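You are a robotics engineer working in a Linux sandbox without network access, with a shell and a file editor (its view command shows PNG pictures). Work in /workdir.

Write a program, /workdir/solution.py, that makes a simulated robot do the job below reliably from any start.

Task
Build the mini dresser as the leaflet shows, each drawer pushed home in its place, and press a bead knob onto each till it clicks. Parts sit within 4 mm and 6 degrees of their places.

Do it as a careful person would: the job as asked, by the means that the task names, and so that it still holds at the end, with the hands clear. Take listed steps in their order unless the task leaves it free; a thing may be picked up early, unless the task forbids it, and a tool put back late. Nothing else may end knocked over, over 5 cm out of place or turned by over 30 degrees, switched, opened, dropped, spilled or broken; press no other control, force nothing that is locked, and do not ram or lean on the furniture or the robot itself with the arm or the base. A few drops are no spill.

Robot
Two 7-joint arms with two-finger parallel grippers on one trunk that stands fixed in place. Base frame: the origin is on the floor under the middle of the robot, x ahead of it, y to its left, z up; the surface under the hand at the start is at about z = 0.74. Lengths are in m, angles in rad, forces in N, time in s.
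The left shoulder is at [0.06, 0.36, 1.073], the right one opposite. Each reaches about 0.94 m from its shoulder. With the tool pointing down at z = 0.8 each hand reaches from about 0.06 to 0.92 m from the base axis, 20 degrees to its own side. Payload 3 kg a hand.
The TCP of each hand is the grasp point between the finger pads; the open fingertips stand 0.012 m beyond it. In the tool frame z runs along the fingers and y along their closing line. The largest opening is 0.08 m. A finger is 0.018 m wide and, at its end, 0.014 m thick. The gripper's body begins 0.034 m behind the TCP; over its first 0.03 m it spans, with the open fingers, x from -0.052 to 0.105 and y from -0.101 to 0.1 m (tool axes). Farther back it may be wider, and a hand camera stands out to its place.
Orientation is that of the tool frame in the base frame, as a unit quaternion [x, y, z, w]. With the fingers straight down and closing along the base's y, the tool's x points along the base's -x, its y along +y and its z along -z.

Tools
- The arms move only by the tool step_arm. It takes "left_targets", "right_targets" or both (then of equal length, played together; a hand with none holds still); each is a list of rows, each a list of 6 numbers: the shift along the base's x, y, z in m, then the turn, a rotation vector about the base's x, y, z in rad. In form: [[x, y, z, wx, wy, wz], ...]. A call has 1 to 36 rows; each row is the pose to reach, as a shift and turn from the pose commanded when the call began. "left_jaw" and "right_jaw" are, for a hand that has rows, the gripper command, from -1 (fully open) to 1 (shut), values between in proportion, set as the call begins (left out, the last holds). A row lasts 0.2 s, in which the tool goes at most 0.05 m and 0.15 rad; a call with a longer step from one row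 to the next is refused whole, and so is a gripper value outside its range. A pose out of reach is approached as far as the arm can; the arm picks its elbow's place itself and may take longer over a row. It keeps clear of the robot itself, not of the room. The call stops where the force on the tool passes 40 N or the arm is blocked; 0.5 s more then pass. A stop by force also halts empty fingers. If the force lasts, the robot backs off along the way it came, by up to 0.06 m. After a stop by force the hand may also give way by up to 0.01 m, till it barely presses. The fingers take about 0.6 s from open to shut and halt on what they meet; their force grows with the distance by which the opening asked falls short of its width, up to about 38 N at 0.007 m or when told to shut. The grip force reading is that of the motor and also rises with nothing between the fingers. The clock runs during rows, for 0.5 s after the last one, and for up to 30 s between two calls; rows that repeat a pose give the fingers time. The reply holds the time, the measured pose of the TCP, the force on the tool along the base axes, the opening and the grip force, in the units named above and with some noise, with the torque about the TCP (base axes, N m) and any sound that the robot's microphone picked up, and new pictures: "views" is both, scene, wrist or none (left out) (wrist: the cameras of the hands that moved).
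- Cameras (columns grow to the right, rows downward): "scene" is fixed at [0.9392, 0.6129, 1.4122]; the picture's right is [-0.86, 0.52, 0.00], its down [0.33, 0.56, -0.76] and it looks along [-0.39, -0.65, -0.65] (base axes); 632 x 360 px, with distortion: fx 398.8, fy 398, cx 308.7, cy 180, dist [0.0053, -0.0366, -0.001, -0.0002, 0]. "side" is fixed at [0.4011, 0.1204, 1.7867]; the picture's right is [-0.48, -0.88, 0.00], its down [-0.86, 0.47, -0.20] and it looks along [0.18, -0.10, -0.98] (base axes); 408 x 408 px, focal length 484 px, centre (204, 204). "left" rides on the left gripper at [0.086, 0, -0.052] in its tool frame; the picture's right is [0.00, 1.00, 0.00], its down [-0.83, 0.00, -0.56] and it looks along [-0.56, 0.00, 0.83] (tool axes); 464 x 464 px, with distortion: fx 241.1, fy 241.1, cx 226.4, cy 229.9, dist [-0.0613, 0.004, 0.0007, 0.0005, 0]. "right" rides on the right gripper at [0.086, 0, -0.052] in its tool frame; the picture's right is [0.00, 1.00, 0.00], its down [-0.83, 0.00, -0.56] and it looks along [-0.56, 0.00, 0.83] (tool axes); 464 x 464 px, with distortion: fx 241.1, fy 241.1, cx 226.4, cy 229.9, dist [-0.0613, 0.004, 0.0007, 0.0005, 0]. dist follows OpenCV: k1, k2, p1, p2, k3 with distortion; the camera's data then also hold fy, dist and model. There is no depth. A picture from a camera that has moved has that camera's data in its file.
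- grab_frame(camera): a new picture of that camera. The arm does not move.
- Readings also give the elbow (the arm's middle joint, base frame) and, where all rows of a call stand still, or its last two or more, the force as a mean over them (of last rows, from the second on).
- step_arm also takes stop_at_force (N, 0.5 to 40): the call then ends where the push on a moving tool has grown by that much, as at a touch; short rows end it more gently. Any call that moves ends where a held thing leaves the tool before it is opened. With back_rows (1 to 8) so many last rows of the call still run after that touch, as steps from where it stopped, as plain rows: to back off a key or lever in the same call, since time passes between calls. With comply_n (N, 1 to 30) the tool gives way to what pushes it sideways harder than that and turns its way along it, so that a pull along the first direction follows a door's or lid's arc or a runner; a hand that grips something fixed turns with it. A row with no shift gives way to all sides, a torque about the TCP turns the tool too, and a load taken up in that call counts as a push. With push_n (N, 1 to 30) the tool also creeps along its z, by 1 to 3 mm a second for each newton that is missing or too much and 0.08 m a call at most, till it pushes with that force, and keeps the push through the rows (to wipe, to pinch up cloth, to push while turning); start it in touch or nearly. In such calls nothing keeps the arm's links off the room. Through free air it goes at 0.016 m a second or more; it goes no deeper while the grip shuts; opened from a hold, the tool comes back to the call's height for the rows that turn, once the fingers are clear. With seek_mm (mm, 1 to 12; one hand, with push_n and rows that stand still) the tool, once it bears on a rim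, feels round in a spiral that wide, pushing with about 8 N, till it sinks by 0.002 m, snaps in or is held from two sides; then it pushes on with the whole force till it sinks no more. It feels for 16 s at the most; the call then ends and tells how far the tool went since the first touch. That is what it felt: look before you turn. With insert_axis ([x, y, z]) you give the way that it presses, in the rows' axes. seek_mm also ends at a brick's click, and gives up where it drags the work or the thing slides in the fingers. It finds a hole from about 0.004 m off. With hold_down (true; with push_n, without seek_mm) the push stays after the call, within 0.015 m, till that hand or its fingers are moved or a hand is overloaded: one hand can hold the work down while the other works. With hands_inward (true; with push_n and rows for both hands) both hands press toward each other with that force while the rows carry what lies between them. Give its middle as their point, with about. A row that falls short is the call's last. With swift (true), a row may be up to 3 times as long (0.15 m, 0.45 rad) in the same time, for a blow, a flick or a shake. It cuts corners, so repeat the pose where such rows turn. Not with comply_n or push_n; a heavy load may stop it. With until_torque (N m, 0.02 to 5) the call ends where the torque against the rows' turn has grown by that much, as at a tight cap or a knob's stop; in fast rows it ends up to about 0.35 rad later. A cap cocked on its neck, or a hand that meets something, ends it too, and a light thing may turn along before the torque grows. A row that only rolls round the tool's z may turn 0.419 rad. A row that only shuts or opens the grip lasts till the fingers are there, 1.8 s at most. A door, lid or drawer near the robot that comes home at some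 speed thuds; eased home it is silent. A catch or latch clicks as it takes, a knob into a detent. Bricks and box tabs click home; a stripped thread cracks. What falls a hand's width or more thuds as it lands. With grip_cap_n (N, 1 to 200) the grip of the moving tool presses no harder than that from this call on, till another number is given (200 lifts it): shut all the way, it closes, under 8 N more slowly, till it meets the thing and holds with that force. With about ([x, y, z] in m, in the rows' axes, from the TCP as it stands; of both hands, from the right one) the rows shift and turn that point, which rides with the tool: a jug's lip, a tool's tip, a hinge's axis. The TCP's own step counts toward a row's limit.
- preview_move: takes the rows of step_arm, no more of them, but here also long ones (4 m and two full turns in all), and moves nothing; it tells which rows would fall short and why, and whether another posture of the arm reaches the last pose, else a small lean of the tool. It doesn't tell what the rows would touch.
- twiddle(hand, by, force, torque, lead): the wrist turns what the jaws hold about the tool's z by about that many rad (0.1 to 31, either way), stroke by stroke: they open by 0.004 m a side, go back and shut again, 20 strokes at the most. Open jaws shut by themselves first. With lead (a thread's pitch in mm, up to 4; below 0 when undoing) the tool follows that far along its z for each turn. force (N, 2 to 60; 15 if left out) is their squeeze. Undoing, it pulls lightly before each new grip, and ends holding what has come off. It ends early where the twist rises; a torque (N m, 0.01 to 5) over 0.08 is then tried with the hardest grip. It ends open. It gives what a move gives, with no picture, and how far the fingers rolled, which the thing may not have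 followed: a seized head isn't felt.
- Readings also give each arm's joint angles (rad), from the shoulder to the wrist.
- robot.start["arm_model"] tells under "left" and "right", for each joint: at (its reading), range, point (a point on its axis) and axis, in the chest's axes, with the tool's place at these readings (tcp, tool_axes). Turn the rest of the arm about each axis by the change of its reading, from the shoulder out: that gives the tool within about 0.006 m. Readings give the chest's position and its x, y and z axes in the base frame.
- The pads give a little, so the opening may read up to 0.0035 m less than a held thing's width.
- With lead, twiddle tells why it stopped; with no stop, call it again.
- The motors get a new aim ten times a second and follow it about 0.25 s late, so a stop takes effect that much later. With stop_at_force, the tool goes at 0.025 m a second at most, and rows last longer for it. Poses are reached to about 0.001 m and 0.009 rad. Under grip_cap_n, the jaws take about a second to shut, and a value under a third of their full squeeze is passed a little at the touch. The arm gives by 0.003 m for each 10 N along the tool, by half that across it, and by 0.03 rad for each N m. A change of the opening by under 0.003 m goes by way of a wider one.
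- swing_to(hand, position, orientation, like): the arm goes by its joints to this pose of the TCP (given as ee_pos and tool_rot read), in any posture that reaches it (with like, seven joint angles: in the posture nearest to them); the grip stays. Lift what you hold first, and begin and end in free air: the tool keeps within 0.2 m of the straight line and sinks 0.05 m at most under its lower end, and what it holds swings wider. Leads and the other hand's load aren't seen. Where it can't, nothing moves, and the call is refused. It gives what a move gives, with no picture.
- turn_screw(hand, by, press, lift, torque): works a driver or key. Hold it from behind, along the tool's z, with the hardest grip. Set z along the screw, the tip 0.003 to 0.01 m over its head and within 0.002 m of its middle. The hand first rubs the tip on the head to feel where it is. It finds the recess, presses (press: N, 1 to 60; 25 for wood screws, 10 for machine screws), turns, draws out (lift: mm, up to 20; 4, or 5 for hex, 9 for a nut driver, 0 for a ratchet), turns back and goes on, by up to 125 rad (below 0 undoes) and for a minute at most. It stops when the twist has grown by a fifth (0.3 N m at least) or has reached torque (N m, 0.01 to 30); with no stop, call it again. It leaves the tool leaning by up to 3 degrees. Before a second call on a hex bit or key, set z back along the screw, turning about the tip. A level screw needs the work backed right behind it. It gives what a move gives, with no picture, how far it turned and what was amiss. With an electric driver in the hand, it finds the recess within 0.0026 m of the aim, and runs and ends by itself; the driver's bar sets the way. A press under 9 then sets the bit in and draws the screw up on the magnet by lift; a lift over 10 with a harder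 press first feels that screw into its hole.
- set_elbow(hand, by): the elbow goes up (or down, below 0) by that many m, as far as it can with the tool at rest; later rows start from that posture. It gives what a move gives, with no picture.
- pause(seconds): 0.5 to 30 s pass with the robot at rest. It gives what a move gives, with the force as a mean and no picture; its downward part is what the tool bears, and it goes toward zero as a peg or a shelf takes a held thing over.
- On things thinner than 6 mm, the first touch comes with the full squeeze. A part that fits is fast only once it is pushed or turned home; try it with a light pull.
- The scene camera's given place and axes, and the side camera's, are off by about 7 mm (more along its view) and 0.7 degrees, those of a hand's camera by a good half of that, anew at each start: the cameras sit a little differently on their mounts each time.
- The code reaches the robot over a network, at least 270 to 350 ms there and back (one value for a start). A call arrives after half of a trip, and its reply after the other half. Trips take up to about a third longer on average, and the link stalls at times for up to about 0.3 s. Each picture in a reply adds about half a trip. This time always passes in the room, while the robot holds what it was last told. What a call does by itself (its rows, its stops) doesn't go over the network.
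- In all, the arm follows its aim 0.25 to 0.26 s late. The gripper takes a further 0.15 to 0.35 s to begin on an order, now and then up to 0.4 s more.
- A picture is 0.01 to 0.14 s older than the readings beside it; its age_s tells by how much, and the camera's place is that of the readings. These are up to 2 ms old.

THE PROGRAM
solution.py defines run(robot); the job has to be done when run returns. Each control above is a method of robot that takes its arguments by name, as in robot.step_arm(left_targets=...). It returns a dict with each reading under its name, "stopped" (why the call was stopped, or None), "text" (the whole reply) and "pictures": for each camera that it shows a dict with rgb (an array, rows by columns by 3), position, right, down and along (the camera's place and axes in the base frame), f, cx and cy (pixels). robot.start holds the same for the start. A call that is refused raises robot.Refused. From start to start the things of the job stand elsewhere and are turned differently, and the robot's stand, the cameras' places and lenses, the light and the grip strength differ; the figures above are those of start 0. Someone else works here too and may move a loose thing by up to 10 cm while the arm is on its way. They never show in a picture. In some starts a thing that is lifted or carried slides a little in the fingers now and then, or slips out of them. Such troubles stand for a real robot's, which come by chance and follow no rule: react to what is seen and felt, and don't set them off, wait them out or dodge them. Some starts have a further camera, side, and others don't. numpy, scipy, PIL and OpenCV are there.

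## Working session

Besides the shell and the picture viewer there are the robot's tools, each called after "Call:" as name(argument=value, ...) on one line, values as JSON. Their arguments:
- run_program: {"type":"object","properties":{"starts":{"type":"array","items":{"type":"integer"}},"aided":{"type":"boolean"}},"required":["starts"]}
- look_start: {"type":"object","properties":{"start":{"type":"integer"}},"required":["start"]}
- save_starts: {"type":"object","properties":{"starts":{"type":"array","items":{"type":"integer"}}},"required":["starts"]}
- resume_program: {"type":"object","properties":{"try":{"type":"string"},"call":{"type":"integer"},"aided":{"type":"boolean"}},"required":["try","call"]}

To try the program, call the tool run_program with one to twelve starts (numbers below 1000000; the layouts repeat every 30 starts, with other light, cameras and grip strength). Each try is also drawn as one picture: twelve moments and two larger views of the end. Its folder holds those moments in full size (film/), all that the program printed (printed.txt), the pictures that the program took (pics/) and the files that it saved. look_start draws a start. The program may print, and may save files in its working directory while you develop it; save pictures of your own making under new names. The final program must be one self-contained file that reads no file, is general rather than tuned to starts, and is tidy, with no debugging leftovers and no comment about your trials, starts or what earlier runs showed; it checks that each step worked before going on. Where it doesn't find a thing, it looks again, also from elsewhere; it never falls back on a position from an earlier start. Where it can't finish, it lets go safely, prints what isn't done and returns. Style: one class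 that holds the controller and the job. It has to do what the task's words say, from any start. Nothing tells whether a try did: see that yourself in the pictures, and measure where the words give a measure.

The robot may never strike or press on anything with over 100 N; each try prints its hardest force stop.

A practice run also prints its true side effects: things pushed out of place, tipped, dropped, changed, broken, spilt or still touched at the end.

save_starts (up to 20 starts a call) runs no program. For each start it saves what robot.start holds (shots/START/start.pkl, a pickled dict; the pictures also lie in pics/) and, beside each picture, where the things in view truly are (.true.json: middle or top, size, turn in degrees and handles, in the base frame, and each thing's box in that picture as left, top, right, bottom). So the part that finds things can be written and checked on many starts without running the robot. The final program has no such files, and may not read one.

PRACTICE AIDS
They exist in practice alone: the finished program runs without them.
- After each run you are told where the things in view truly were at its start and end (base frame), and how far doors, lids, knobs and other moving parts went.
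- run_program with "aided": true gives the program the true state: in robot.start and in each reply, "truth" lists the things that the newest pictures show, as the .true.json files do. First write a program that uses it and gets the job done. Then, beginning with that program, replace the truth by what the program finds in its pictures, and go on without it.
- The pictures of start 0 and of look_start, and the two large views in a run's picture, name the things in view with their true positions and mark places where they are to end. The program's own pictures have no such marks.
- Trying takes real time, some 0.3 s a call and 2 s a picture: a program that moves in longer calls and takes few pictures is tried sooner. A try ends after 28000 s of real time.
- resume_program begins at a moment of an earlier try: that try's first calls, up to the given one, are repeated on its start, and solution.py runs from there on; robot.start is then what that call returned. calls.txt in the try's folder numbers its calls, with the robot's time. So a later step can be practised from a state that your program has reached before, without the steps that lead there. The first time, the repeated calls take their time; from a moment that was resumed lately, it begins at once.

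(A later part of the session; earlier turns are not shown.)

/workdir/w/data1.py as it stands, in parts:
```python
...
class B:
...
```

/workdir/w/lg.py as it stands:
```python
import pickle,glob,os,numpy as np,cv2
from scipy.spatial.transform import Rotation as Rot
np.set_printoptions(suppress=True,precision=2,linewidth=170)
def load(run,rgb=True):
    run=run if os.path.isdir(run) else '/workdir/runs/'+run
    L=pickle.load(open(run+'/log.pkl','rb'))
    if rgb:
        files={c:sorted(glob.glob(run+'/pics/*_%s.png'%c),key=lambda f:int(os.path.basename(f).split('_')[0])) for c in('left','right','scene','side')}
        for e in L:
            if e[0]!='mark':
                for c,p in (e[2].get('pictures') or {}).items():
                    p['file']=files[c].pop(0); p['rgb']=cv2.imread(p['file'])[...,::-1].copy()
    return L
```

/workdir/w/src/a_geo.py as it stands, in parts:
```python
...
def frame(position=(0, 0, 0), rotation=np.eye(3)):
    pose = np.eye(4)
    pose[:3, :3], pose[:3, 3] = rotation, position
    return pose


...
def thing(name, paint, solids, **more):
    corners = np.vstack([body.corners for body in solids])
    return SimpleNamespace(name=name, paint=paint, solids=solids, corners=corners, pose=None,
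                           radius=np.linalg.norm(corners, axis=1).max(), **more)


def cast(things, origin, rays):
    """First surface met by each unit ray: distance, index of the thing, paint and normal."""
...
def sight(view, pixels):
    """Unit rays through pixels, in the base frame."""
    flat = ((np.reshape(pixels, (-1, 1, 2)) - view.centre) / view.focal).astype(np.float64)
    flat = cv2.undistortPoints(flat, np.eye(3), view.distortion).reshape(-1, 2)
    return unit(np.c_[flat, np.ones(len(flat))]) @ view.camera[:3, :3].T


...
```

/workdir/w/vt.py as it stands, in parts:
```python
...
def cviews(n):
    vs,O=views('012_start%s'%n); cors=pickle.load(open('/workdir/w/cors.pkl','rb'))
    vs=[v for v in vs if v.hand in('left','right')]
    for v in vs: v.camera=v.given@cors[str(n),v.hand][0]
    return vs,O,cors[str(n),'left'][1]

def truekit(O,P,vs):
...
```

View /workdir/w/a.png

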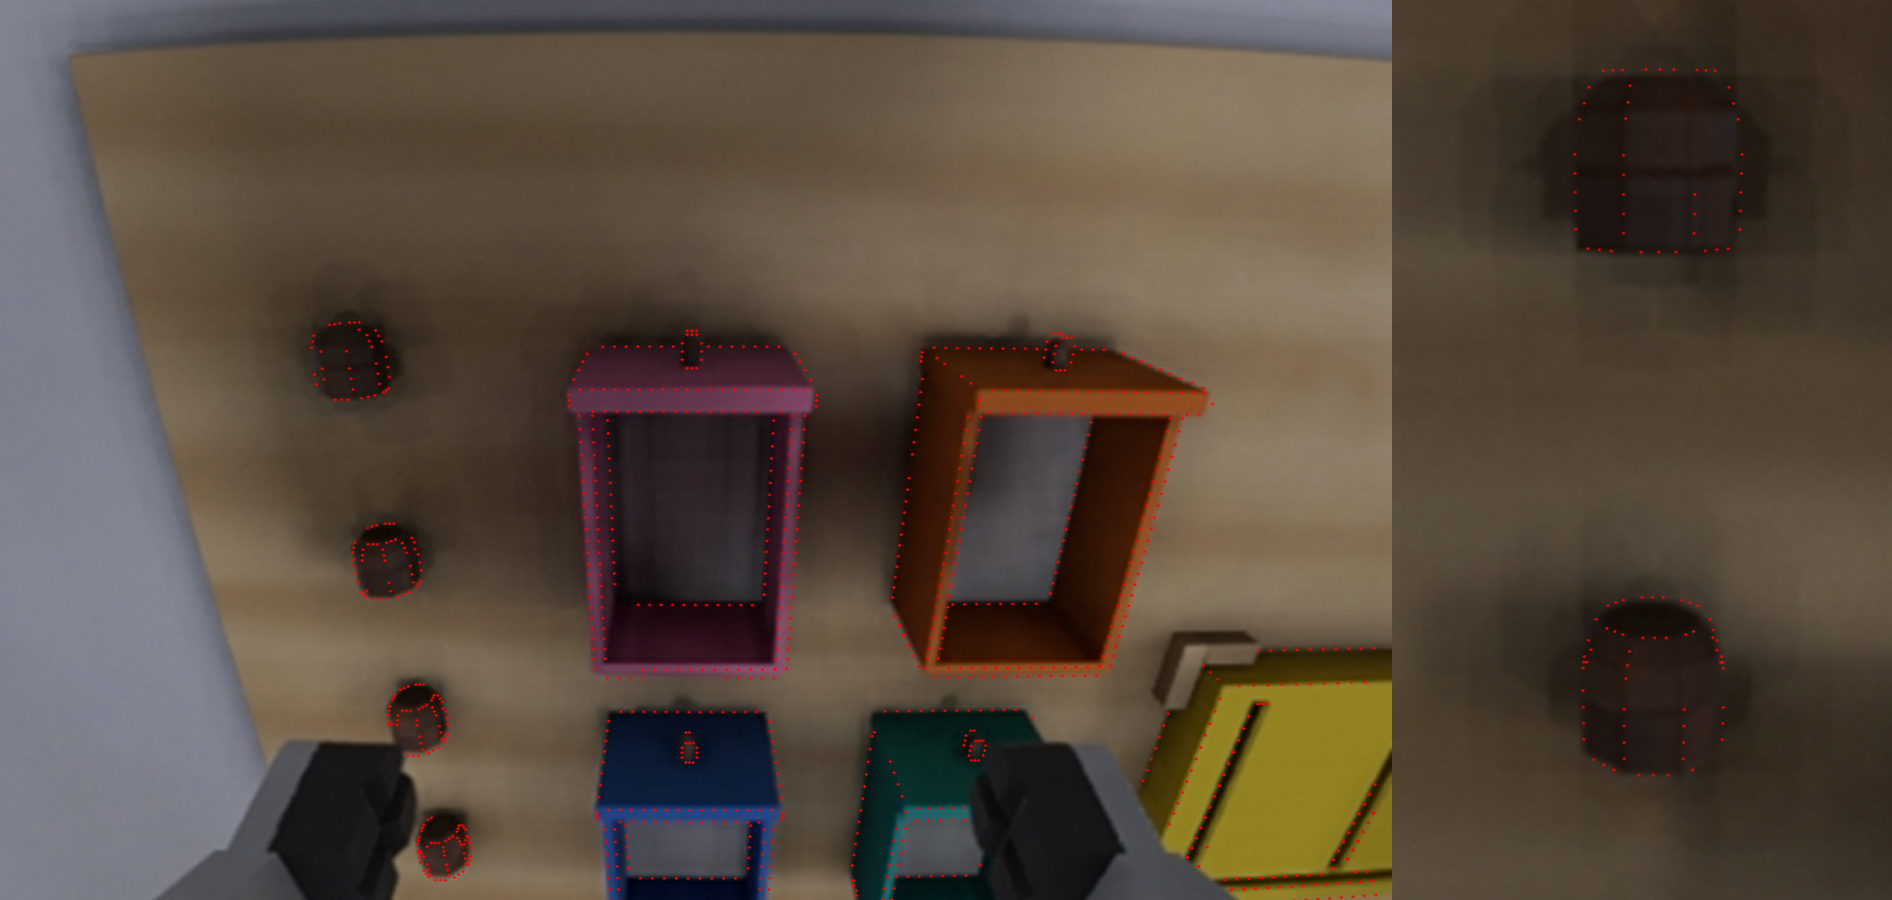

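View /workdir/w/b.png

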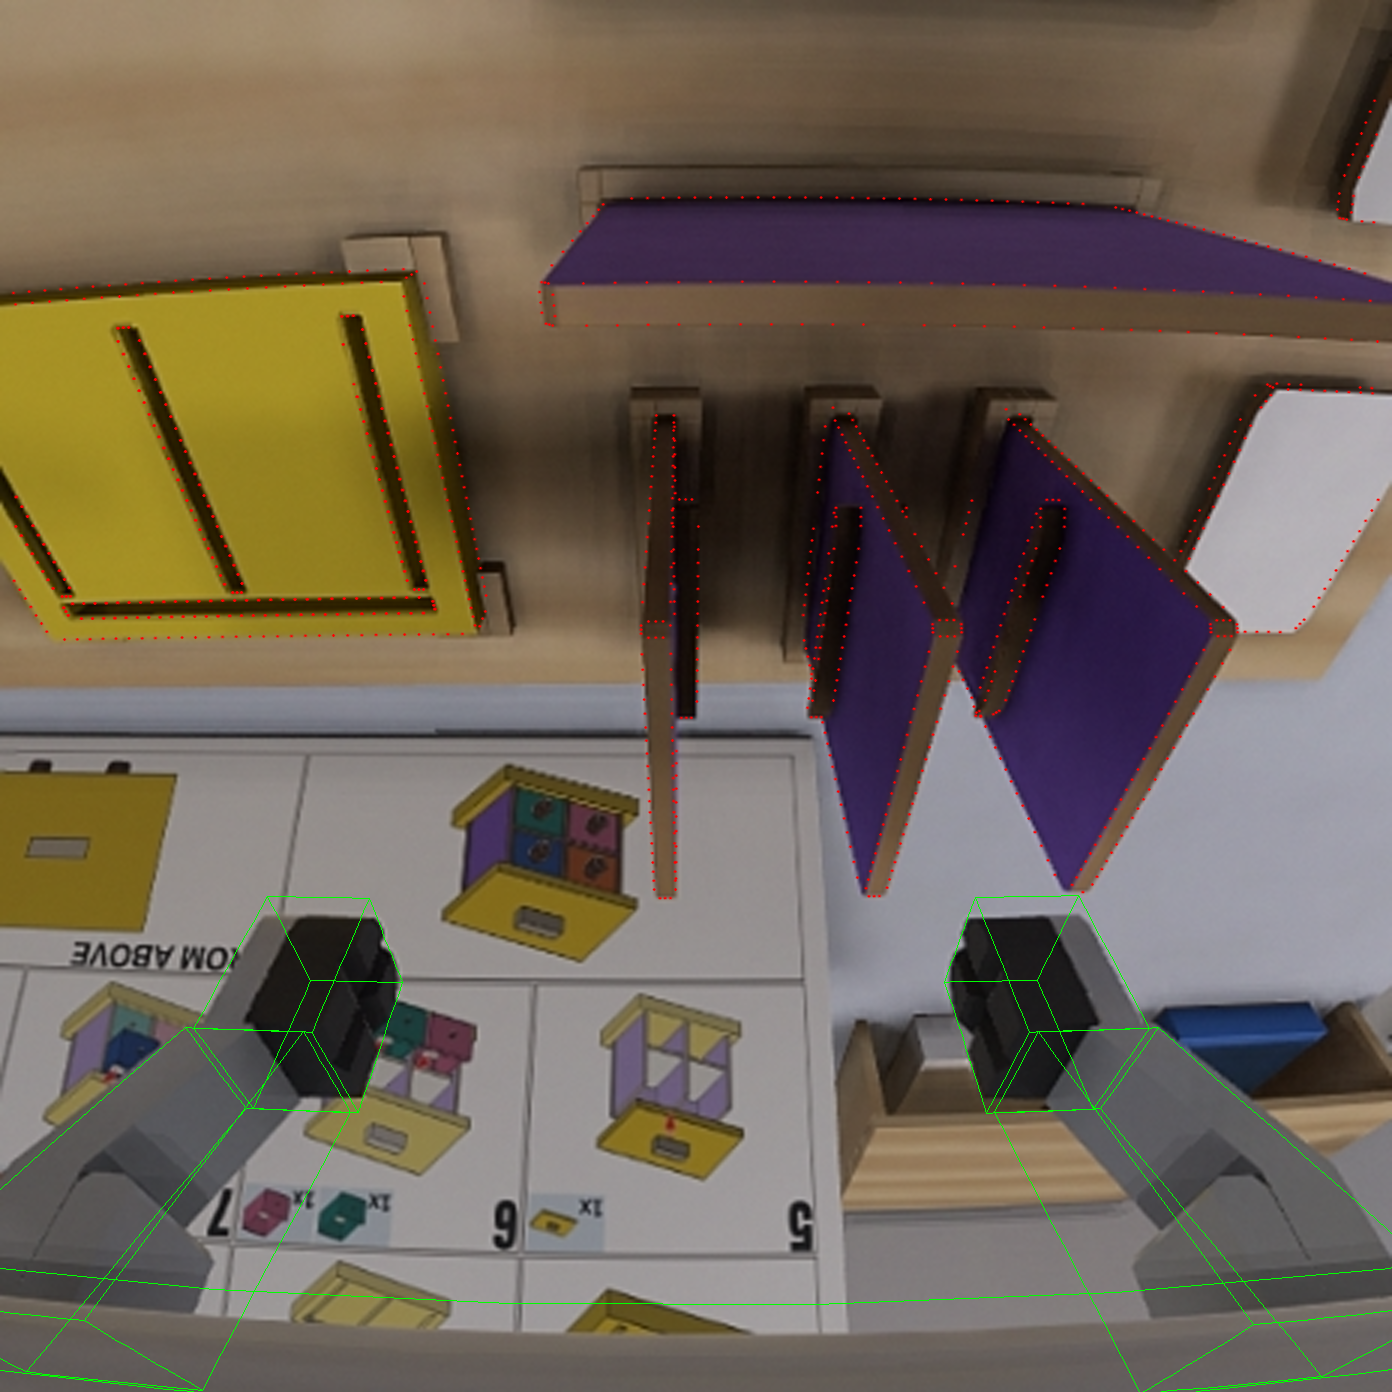

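```bash
cd /workdir/w; cat > t3.py <<'E'
from vt import *
rows={}
for n in(32,33,35,37,40,43,46,49,51,52,56,57):
    vs,O,P=cviews(n); K=truekit(O,P,vs); A=list(K.values())
    bd=thing('board','wood',[box((-230,90),400,(-8,0),'wood')]); bd.pose=frame(O+[0,0,.748])
    for h in('left','right'):
        acc={}
        for v in vs:
            if v.hand!=h or v.tag in('start','rest','survey'): continue
            uv=np.stack(np.meshgrid(np.arange(0,464,3),np.arange(0,464,3)),-1); hit=cast(A+[bd]+v.blind,v.camera[:3,3],sight(v,uv.reshape(-1,2)))
            lab=np.where(hit.index<0,99,hit.paint+20*(hit.index==len(A))+40*((hit.paint==1)&(hit.index>7))).reshape(uv.shape[:2]).astype(np.uint8)
            ok=cv2.erode(lab,np.ones((3,3)))==cv2.dilate(lab,np.ones((3,3)))
            F=np.dstack([v.chroma[::3,::3],v.rgb[::3,::3].max(2)])
            for l in np.unique(lab[ok]): acc.setdefault(l,[]).append(F[ok&(lab==l)])
        for l,a in acc.items(): rows.setdefault(l,[]).append((n,h,np.percentile(np.vstack(a),[5,50,95],axis=0)))
for l in sorted(rows):
    name={20:'board',99:'bg',41:'floor'}.get(l) or PAINTS[l]
    M=np.array([r[2] for r in rows[l]])
    print('%-7s'%name,'a med',np.r_[M[:,1,0].min(),M[:,1,0].max()],'ext',np.r_[M[:,0,0].min(),M[:,2,0].max()],' b med',np.r_[M[:,1,1].min(),M[:,1,1].max()],'ext',np.r_[M[:,0,1].min(),M[:,2,1].max()],' L',np.r_[M[:,0,2].min(),M[:,1,2].min(),M[:,1,2].max(),M[:,2,2].max()].round())
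for l in(1,8):
    print(PAINTS[l]); B={(r[0],r[1]):r[2] for r in rows[20]}
    for n,h,m in rows[l]: print(' ',n,h[0],(m[:,:2]-B[n,h][1,:2]).T.ravel(),'board',B[n,h][:,:2].T.ravel())
E
python3 t3.py
```

```text
wood    a med [0.03 0.27] ext [0.01 0.42]  b med [0.04 0.34] ext [-0.12  0.64]  L [ 14.  66. 155. 253.]
white   a med [-0.04  0.06] ext [-0.05  0.06]  b med [-0.09  0.  ] ext [-0.1   0.01]  L [101. 130. 248. 250.]
yellow  a med [0.05 0.1 ] ext [0.04 0.11]  b med [0.69 0.7 ] ext [0.69 0.7 ]  L [ 77. 119. 205. 248.]
orange  a med [0.36 0.44] ext [0.31 0.52]  b med [0.55 0.6 ] ext [0.47 0.63]  L [ 42.  85. 143. 200.]
teal    a med [-0.7 -0.7] ext [-0.7  -0.68]  b med [-0.02  0.03] ext [-0.05  0.16]  L [ 27.  48.  79. 163.]
blue    a med [-0.54 -0.47] ext [-0.56 -0.35]  b med [-0.51 -0.45] ext [-0.6  -0.42]  L [ 29.  50.  97. 173.]
purple  a med [0.26 0.37] ext [0.22 0.44]  b med [-0.65 -0.59] ext [-0.66 -0.41]  L [ 40.  76. 148. 175.]
pink    a med [0.59 0.67] ext [0.53 0.68]  b med [-0.36 -0.19] ext [-0.39 -0.15]  L [ 34.  61. 119. 159.]
brown   a med [0.15 0.38] ext [0.12 0.47]  b med [-0.03  0.22] ext [-0.06  0.38]  L [ 17.  38.  85. 102.]
groove  a med [0.07 0.13] ext [0.07 0.15]  b med [0.69 0.7 ] ext [0.68 0.7 ]  L [24. 24. 92. 94.]
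hand    a med [-0.04  0.06] ext [-0.08  0.14]  b med [-0.09  0.01] ext [-0.12  0.16]  L [ 23.  79. 140. 213.]
board   a med [0.11 0.22] ext [0.08 0.27]  b med [0.18 0.29] ext [0.13 0.34]  L [ 54. 103. 163. 218.]
floor   a med [-0.03  0.08] ext [-0.09  0.35]  b med [-0.1  0. ] ext [-0.24  0.15]  L [ 34.  71. 153. 174.]
bg      a med [-0.06  0.04] ext [-0.07  0.13]  b med [-0.12  0.02] ext [-0.14  0.69]  L [ 26. 125. 200. 240.]
white
  32 l [-0.16 -0.15 -0.14 -0.28 -0.27 -0.26] board [0.11 0.14 0.18 0.16 0.21 0.26]
  32 r [-0.16 -0.16 -0.15 -0.29 -0.28 -0.28] board [0.18 0.22 0.27 0.2  0.26 0.31]
  33 l [-0.16 -0.15 -0.15 -0.29 -0.28 -0.27] board [0.11 0.15 0.19 0.14 0.19 0.25]
  33 r [-0.16 -0.15 -0.15 -0.26 -0.26 -0.26] board [0.08 0.11 0.16 0.13 0.18 0.24]
  35 l [-0.16 -0.15 -0.14 -0.29 -0.28 -0.27] board [0.15 0.19 0.24 0.2  0.25 0.31]
  35 r [-0.15 -0.15 -0.15 -0.28 -0.28 -0.28] board [0.12 0.15 0.21 0.18 0.24 0.29]
  37 l [-0.15 -0.15 -0.14 -0.28 -0.27 -0.26] board [0.12 0.16 0.2  0.19 0.25 0.3 ]
  37 r [-0.15 -0.15 -0.15 -0.27 -0.27 -0.27] board [0.13 0.17 0.23 0.19 0.24 0.29]
  40 l [-0.16 -0.15 -0.14 -0.28 -0.27 -0.27] board [0.11 0.14 0.19 0.19 0.24 0.29]
  43 l [-0.16 -0.15 -0.14 -0.29 -0.28 -0.27] board [0.14 0.18 0.23 0.22 0.28 0.34]
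  43 r [-0.15 -0.15 -0.15 -0.28 -0.28 -0.28] board [0.13 0.16 0.23 0.22 0.27 0.33]
  46 l [-0.16 -0.15 -0.14 -0.28 -0.28 -0.27] board [0.15 0.18 0.23 0.21 0.26 0.31]
  46 r [-0.16 -0.16 -0.16 -0.29 -0.29 -0.29] board [0.13 0.17 0.22 0.23 0.29 0.34]
  49 l [-0.16 -0.16 -0.15 -0.29 -0.28 -0.27] board [0.14 0.18 0.21 0.2  0.25 0.31]
  49 r [-0.16 -0.16 -0.16 -0.28 -0.28 -0.28] board [0.13 0.16 0.21 0.19 0.24 0.29]
  51 l [-0.15 -0.15 -0.14 -0.28 -0.27 -0.26] board [0.11 0.15 0.19 0.18 0.23 0.28]
  51 r [-0.16 -0.15 -0.15 -0.27 -0.27 -0.27] board [0.1  0.13 0.19 0.18 0.23 0.28]
  52 l [-0.16 -0.15 -0.15 -0.29 -0.28 -0.27] board [0.12 0.16 0.21 0.21 0.27 0.32]
  52 r [-0.16 -0.16 -0.15 -0.29 -0.29 -0.28] board [0.14 0.18 0.25 0.22 0.28 0.34]
  56 l [-0.15 -0.15 -0.14 -0.28 -0.27 -0.26] board [0.12 0.16 0.2  0.15 0.21 0.26]
  56 r [-0.16 -0.16 -0.16 -0.26 -0.26 -0.26] board [0.13 0.17 0.23 0.16 0.22 0.27]
  57 l [-0.15 -0.15 -0.14 -0.29 -0.28 -0.27] board [0.1  0.14 0.18 0.22 0.27 0.32]
  57 r [-0.16 -0.15 -0.15 -0.28 -0.28 -0.27] board [0.11 0.15 0.2  0.2  0.26 0.31]
brown
  32 r [ 0.09  0.15  0.26 -0.16 -0.06  0.09] board [0.18 0.22 0.27 0.2  0.26 0.31]
  33 l [-0.03  0.05  0.11 -0.25 -0.22 -0.2 ] board [0.11 0.15 0.19 0.14 0.19 0.25]
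  33 r [ 0.07  0.15  0.21 -0.16 -0.06  0.06] board [0.08 0.11 0.16 0.13 0.18 0.24]
  35 l [-0.06  0.03  0.11 -0.21 -0.2  -0.15] board [0.15 0.19 0.24 0.2  0.25 0.31]
  35 r [ 0.08  0.15  0.24 -0.15 -0.07  0.06] board [0.12 0.15 0.21 0.18 0.24 0.29]
  37 r [ 0.09  0.15  0.23 -0.15 -0.07  0.07] board [0.13 0.17 0.23 0.19 0.24 0.29]
  40 l [ 0.05  0.1   0.16 -0.17 -0.16 -0.16] board [0.11 0.14 0.19 0.19 0.24 0.29]
  40 r [ 0.08  0.15  0.23 -0.16 -0.07  0.07] board [0.13 0.16 0.23 0.18 0.24 0.3 ]
  43 l [ 0.21  0.21  0.21 -0.17 -0.17 -0.17] board [0.14 0.18 0.23 0.22 0.28 0.34]
  43 r [ 0.09  0.16  0.24 -0.15 -0.06  0.08] board [0.13 0.16 0.23 0.22 0.27 0.33]
  46 l [-0.03 -0.03 -0.03 -0.18 -0.18 -0.18] board [0.15 0.18 0.23 0.21 0.26 0.31]
  46 r [ 0.08  0.14  0.22 -0.15 -0.07  0.09] board [0.13 0.17 0.22 0.23 0.29 0.34]
  49 l [ 0.04  0.04  0.04 -0.2  -0.2  -0.2 ] board [0.14 0.18 0.21 0.2  0.25 0.31]
  49 r [ 0.1   0.15  0.24 -0.15 -0.07  0.08] board [0.13 0.16 0.21 0.19 0.24 0.29]
  51 r [ 0.08  0.14  0.21 -0.14 -0.06  0.05] board [0.1  0.13 0.19 0.18 0.23 0.28]
  52 l [ 0.13  0.14  0.21 -0.13 -0.07  0.07] board [0.12 0.16 0.21 0.21 0.27 0.32]
  52 r [ 0.09  0.16  0.24 -0.14 -0.06  0.09] board [0.14 0.18 0.25 0.22 0.28 0.34]
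  56 r [ 0.07  0.14  0.24 -0.16 -0.07  0.08] board [0.13 0.17 0.23 0.16 0.22 0.27]
  57 l [ 0.15  0.15  0.15 -0.16 -0.16 -0.16] board [0.1  0.14 0.18 0.22 0.27 0.32]
  57 r [ 0.06  0.14  0.21 -0.17 -0.07  0.06] board [0.11 0.15 0.2  0.2  0.26 0.31]
```

```bash
cd /workdir/w; ls -la . src; cat src/a_geo.py
```

```text
.:
total 13512
drwxr-xr-x 3 agent agent    4096 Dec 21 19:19 .
drwxr-xr-x 7 agent agent    4096 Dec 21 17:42 ..
-rw-r--r-- 1 agent agent 1165775 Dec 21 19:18 a.png
-rw-r--r-- 1 agent agent 1686071 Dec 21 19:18 b.png
-rw-r--r-- 1 agent agent  820194 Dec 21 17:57 c.png
-rw-r--r-- 1 agent agent    1377 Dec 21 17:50 cal.py
-rw-r--r-- 1 agent agent    1523 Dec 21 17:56 col.py
-rw-r--r-- 1 agent agent     293 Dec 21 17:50 cor0.pkl
-rw-r--r-- 1 agent agent    8077 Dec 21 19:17 cors.pkl
-rw-r--r-- 1 agent agent    4019 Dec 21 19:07 data1.py
-rw-r--r-- 1 agent agent    3058 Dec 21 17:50 geo.py
-rw-r--r-- 1 agent agent    3385 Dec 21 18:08 head.py
-rw-r--r-- 1 agent agent    2513 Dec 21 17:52 ik.py
-rw-r--r-- 1 agent agent     839 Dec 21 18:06 k1.py
-rw-r--r-- 1 agent agent     936 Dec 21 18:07 k2.py
-rw-r--r-- 1 agent agent     666 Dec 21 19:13 lg.py
-rw-r--r-- 1 agent agent 3353056 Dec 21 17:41 m0.png
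-rw-r--r-- 1 agent agent 3338094 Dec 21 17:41 m1.png
-rw-r--r-- 1 agent agent    2066 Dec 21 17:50 m1.py
-rw-r--r-- 1 agent agent 3331846 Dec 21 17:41 m2.png
-rw-r--r-- 1 agent agent    1305 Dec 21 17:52 m2.py
-rw-r--r-- 1 agent agent     648 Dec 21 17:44 mont.py
-rw-r--r-- 1 agent agent    5974 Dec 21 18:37 proto.py
-rw-r--r-- 1 agent agent    2175 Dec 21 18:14 proto1.py
-rw-r--r-- 1 agent agent    3786 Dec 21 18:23 proto2.py
-rw-r--r-- 1 agent agent    5220 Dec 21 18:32 proto3.py
-rw-r--r-- 1 agent agent    5393 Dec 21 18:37 proto4.py
-rw-r--r-- 1 agent agent    1036 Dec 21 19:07 rec.py
drwxr-xr-x 2 agent agent    4096 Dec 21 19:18 src
-rw-r--r-- 1 agent agent     563 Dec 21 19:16 t1.py
-rw-r--r-- 1 agent agent     567 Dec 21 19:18 t2.py
-rw-r--r-- 1 agent agent    1586 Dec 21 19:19 t3.py
-rw-r--r-- 1 agent agent     344 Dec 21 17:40 up.py
-rw-r--r-- 1 agent agent    3577 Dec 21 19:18 vt.py
-rw-r--r-- 1 agent agent       0 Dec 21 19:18 vt_add.py

src:
total 32
drwxr-xr-x 2 agent agent  4096 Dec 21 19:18 .
drwxr-xr-x 3 agent agent  4096 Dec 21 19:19 ..
-rw-r--r-- 1 agent agent 11601 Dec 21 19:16 a_geo.py
-rw-r--r-- 1 agent agent  3549 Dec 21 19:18 b_kit.py
-rw-r--r-- 1 agent agent  1943 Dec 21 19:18 c_fit.py
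-rw-r--r-- 1 agent agent    65 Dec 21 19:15 t_models.py
from itertools import combinations, product
from types import SimpleNamespace

import cv2
import numpy as np
from scipy.spatial import ConvexHull
from scipy.spatial.transform import Rotation

MM = 0.001
DEG = np.pi / 180
X, Y, Z = np.eye(3)
DOWN = np.diag([-1.0, 1.0, -1.0])


# ---------------------------------------------------------------- poses

def frame(position=(0, 0, 0), rotation=np.eye(3)):
    pose = np.eye(4)
    pose[:3, :3], pose[:3, 3] = rotation, position
    return pose


def twist(vector):
    """Pose from a shift and a rotation vector."""
    return frame(vector[:3], cv2.Rodrigues(np.array(vector[3:], float))[0])


def at(x=0.0, y=0.0, z=0.0, yaw=0.0, pitch=0.0, roll=0.0):
    """Pose from millimetres and degrees."""
    return frame(np.array([x, y, z]) * MM, Rotation.from_euler('ZYX', [yaw, pitch, roll], degrees=True).as_matrix())


def tool(position, yaw=0.0, tilt=0.0, roll=0.0):
    """Hand pointing down, turned by yaw, then leaned towards +x by tilt and towards +y by roll (degrees)."""
    return frame(position, Rotation.from_euler('XYZ', [roll, -tilt, yaw], degrees=True).as_matrix() @ DOWN)


def inverse(pose):
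    return frame(-pose[:3, 3] @ pose[:3, :3], pose[:3, :3].T)


def apply(pose, points):
    return np.asarray(points) @ pose[:3, :3].T + pose[:3, 3]


def moved(pose, shift):
    return frame(pose[:3, 3] + shift, pose[:3, :3])


def gap(start, end):
    """Shift and rotation vector that lead from one pose to another."""
    return np.r_[end[:3, 3] - start[:3, 3], Rotation.from_matrix(end[:3, :3] @ start[:3, :3].T).as_rotvec()]


def unit(vectors):
    return vectors / (np.linalg.norm(vectors, axis=-1, keepdims=True) + 1e-12)


# ---------------------------------------------------------------- shapes

# Typical log(R/G), log(G/B) of each material.
CHROMA = {'wood': (0.17, 0.23), 'white': (0.0, -0.03), 'yellow': (0.09, 0.69), 'orange': (0.45, 0.53),
          'teal': (-0.69, 0.1), 'blue': (-0.52, -0.47), 'purple': (0.35, -0.58), 'pink': (0.6, -0.33),
          'brown': (0.38, 0.1), 'groove': (0.09, 0.69), 'hand': (0.0, 0.0)}
PAINTS = list(CHROMA)


def solid(corners, paint, faces=None):
    """Convex body with corners in mm; faces may give the paint of the two faces across one axis."""
    corners = np.array(corners, float) * MM
    planes = np.unique(ConvexHull(corners).equations.round(7) + 0.0, axis=0)
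    touches = np.abs(corners @ planes[:, :3].T + planes[:, 3]) < 1e-6
    edges = [(corners[i], corners[j]) for i, j in combinations(range(len(corners)), 2)
             if (touches[i] & touches[j]).sum() > 1]
    paints = np.full(len(planes), PAINTS.index(paint))
    if faces:
        paints[np.abs(planes[:, :3] @ faces[0]) > 0.99] = PAINTS.index(faces[1])
    return SimpleNamespace(corners=corners, planes=planes, edges=np.array(edges), paints=paints)


def box(x, y, z, paint, faces=None):
    """Each extent is a (low, high) pair or a half width."""
    return solid(list(product(*[span if np.ndim(span) else (-span, span) for span in (x, y, z)])), paint, faces)


def thing(name, paint, solids, **more):
    corners = np.vstack([body.corners for body in solids])
    return SimpleNamespace(name=name, paint=paint, solids=solids, corners=corners, pose=None,
                           radius=np.linalg.norm(corners, axis=1).max(), **more)


def cast(things, origin, rays):
    """First surface met by each unit ray: distance, index of the thing, paint and normal."""
    hit = SimpleNamespace(depth=np.full(len(rays), 9.0), index=np.full(len(rays), -1),
                          paint=np.zeros(len(rays), int), normal=np.zeros((len(rays), 3)))
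    for index, item in enumerate(things):
        start, local = apply(inverse(item.pose), origin), rays @ item.pose[:3, :3]
        near = np.flatnonzero(start @ start - (local @ start) ** 2 < item.radius ** 2)
        local = local[near]
        for body in item.solids if len(near) else ():
            slope = local @ body.planes[:, :3].T + 1e-12
            reach = -(body.planes[:, :3] @ start + body.planes[:, 3]) / slope
            enter = np.where(slope < 0, reach, -9.0)
            first = enter.max(1)
            met = (first > 0) & (first < np.where(slope < 0, 9.0, reach).min(1)) & (first < hit.depth[near])
            face, ray = enter[met].argmax(1), near[met]
            hit.depth[ray], hit.index[ray], hit.paint[ray] = first[met], index, body.paints[face]
            hit.normal[ray] = body.planes[face, :3] @ item.pose[:3, :3].T
    return hit


def clearance(things, points):
    """Least distance from the points to the things, negative inside."""
    least = 1.0
    for item in things:
        local = apply(inverse(item.pose), points)
        local = local[np.linalg.norm(local, axis=1) < item.radius + 0.03]
        for body in item.solids if len(local) else ():
            least = min(least, (local @ body.planes[:, :3].T + body.planes[:, 3]).max(1).min())
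    return least


# ---------------------------------------------------------------- pictures

MOUNT = frame([0.0863, 0, -0.0518], Rotation.from_euler('ZY', [90, 0], degrees=True).as_matrix())
MOUNT[:3, :3] = Rotation.from_euler('Y', -34.22, degrees=True).as_matrix() @ MOUNT[:3, :3]


def project(view, points, camera=None):
    """Pixels of points in the base frame; points far outside the field of view are sent off the picture."""
    camera = view.camera if camera is None else camera
    local = (points - camera[:3, 3]) @ camera[:3, :3]
    x, y = np.clip(local[:, :2] / np.maximum(local[:, 2:], 1e-4), -1.5, 1.5).T
    k1, k2, p1, p2, k3 = view.distortion
    r = x * x + y * y
    radial = 1 + r * (k1 + r * (k2 + r * k3))
    return np.c_[x * radial + 2 * p1 * x * y + p2 * (r + 2 * x * x),
                 y * radial + 2 * p2 * x * y + p1 * (r + 2 * y * y)] * view.focal + view.centre


def sight(view, pixels):
    """Unit rays through pixels, in the base frame."""
    flat = ((np.reshape(pixels, (-1, 1, 2)) - view.centre) / view.focal).astype(np.float64)
    flat = cv2.undistortPoints(flat, np.eye(3), view.distortion).reshape(-1, 2)
    return unit(np.c_[flat, np.ones(len(flat))]) @ view.camera[:3, :3].T


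def on_level(view, pixels, height):
    """Where the rays through pixels meet a level plane."""
    rays, origin = sight(view, pixels), view.camera[:3, 3]
    return origin + rays * ((height - origin[2]) / np.minimum(rays[:, 2], -0.02))[:, None]


def develop(picture):
    """A picture with its lens data, its log-chroma planes and the pose that the robot gives for its camera."""
    rgb = cv2.GaussianBlur(picture['rgb'].astype(np.float32), (0, 0), 0.7)
    logs = np.log(cv2.GaussianBlur(rgb, (0, 0), 0.7) + 4)
    chroma = logs[..., :2] - logs[..., 1:]
    chroma *= 0.7 / np.maximum(np.linalg.norm(chroma, axis=2, keepdims=True), 0.7)
    left, _, right = np.linalg.svd(np.array([picture['right'], picture['down'], picture['along']]).T)
    given = frame(picture['position'], left @ right)
    return SimpleNamespace(rgb=rgb, chroma=chroma, given=given, camera=given,
                           size=np.array(rgb.shape[1::-1]), centre=np.array([picture['cx'], picture['cy']]),
                           focal=np.array([picture['f'], picture.get('fy', picture['f'])]),
                           distortion=np.array(picture.get('dist', np.zeros(5)), float), blind=[])


def find_edges(view, item, others, reach):
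    """Pairs the visible edges of a thing with the edges in the picture within reach pixels of them.

    Returns points in the thing's frame, the pixels found for them, the edge normals there,
    and how many points were looked for.
    """
    edges = np.vstack([body.edges for body in item.solids])
    ends = project(view, apply(item.pose, edges.reshape(-1, 3))).reshape(-1, 2, 2)
    length = np.linalg.norm(ends[:, 1] - ends[:, 0], axis=1)
    counts = np.where(length < 4, 0, np.clip(length / 4, 3, 30)).astype(int)
    which = np.repeat(np.arange(len(edges)), counts)
    share = np.concatenate([np.arange(1, count + 1) / (count + 1) for count in counts])
    direction = edges[which, 1] - edges[which, 0]
    local = edges[which, 0] + share[:, None] * direction
    points, tangent, origin = apply(item.pose, local), unit(direction) @ item.pose[:3, :3].T, view.camera[:3, 3]
    pixels, distance = project(view, points), np.linalg.norm(points - origin, axis=1)
    aside = unit(np.cross(tangent, points - origin)) * (1.3 * distance / view.focal[0])[:, None]
    scene = [item] + others + view.blind
    on, before, after = (cast(scene, origin, unit(points + side * aside - origin)) for side in (0, -1, 1))
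    mine = [(hit.index == 0) & (hit.depth < distance + 0.02) for hit in (before, after)]
    step = np.array(list(CHROMA.values()))
    step = step[after.paint] - step[before.paint]
    contrast = np.linalg.norm(step, axis=1)
    differ = ((before.paint != after.paint) | ((before.normal * after.normal).sum(1) < 0.8)
              | (np.abs(before.depth - after.depth) > 0.02))
    keep = ((on.depth > distance - 0.7 * MM) & (mine[0] | mine[1]) & differ
            & (pixels > 4).all(1) & (pixels < view.size - 5).all(1))
    for hit in before, after:
        keep &= (hit.index == 0) | (hit.depth > distance - 3 * MM)
    if reach > 2.5 and (keep & (contrast > 0.3)).sum() > 0.3 * keep.sum():
        keep &= contrast > 0.3
    local, points, pixels, step, contrast = (a[keep] for a in (local, points, pixels, step, contrast))
    if not keep.any():
        return local, pixels, pixels, 0
    along = unit(project(view, points + tangent[keep] * 1e-4) - pixels)
    normal = along[:, ::-1] * [1, -1]
    normal *= np.sign(((project(view, points + aside[keep]) - pixels) * normal).sum(1))[:, None]

    offsets = np.arange(-reach - 2, reach + 2.01, 0.5)

    def profile(image):
        line = pixels[:, None] + offsets[:, None] * normal[:, None]
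        return np.mean([cv2.remap(image, (line + side * along[:, None]).astype(np.float32), None, cv2.INTER_CUBIC,
                                  borderMode=cv2.BORDER_REPLICATE) for side in (-1, 0, 1)], 0)

    rgb, chroma = profile(view.rgb), profile(view.chroma)
    slope = np.linalg.norm(rgb[:, 2:] - rgb[:, :-2], axis=2)[:, 2:-2]
    peak = (slope[:, 1:-1] >= slope[:, :-2]) & (slope[:, 1:-1] >= slope[:, 2:]) & (slope[:, 1:-1] > 2.5)
    fitting = ((chroma[:, 8:] - chroma[:, :-8]) * step[:, None]).sum(2) / (contrast[:, None] ** 2 + 1e-9)
    fitting = np.where(contrast[:, None] > 0.3, np.clip(fitting - 0.05, 0, 0.6), 1)
    merit = peak * np.sqrt(slope[:, 1:-1]) * fitting * np.exp(-0.5 * (offsets[4:-4] / reach) ** 2)
    row, best = np.arange(len(merit)), merit.argmax(1)
    a, b, c = (slope[row, best + shift] for shift in range(3))
    offset = offsets[4:-4][best] + 0.25 * (a - c) / np.minimum(a - 2 * b + c, -1e-6)
    found = merit[row, best] > 0
    return local[found], (pixels + offset[:, None] * normal)[found], normal[found], len(found)


def solve(misfit, spread, guess, scale):
    """Robust least squares for pixel misfits, with a prior of the given spread about zero."""
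    free = np.flatnonzero(spread)
    guess = guess.copy()
    errors = misfit(guess)
    slopes = np.array([(misfit(guess + 1e-6 * np.eye(len(guess))[i]) - errors) * 1e6 for i in free])
    prior, change = 1 / np.asarray(spread)[free] ** 2, np.zeros(len(free))
    for width in scale * np.array([3, 2, 1.5, 1, 1, 1]):
        weighted = slopes / (1 + ((errors + change @ slopes) / width) ** 2) / max(scale, 0.7) ** 2
        change = -np.linalg.solve(weighted @ slopes.T + np.diag(prior), weighted @ errors + prior * guess[free])
    guess[free] += change
    return guess
```

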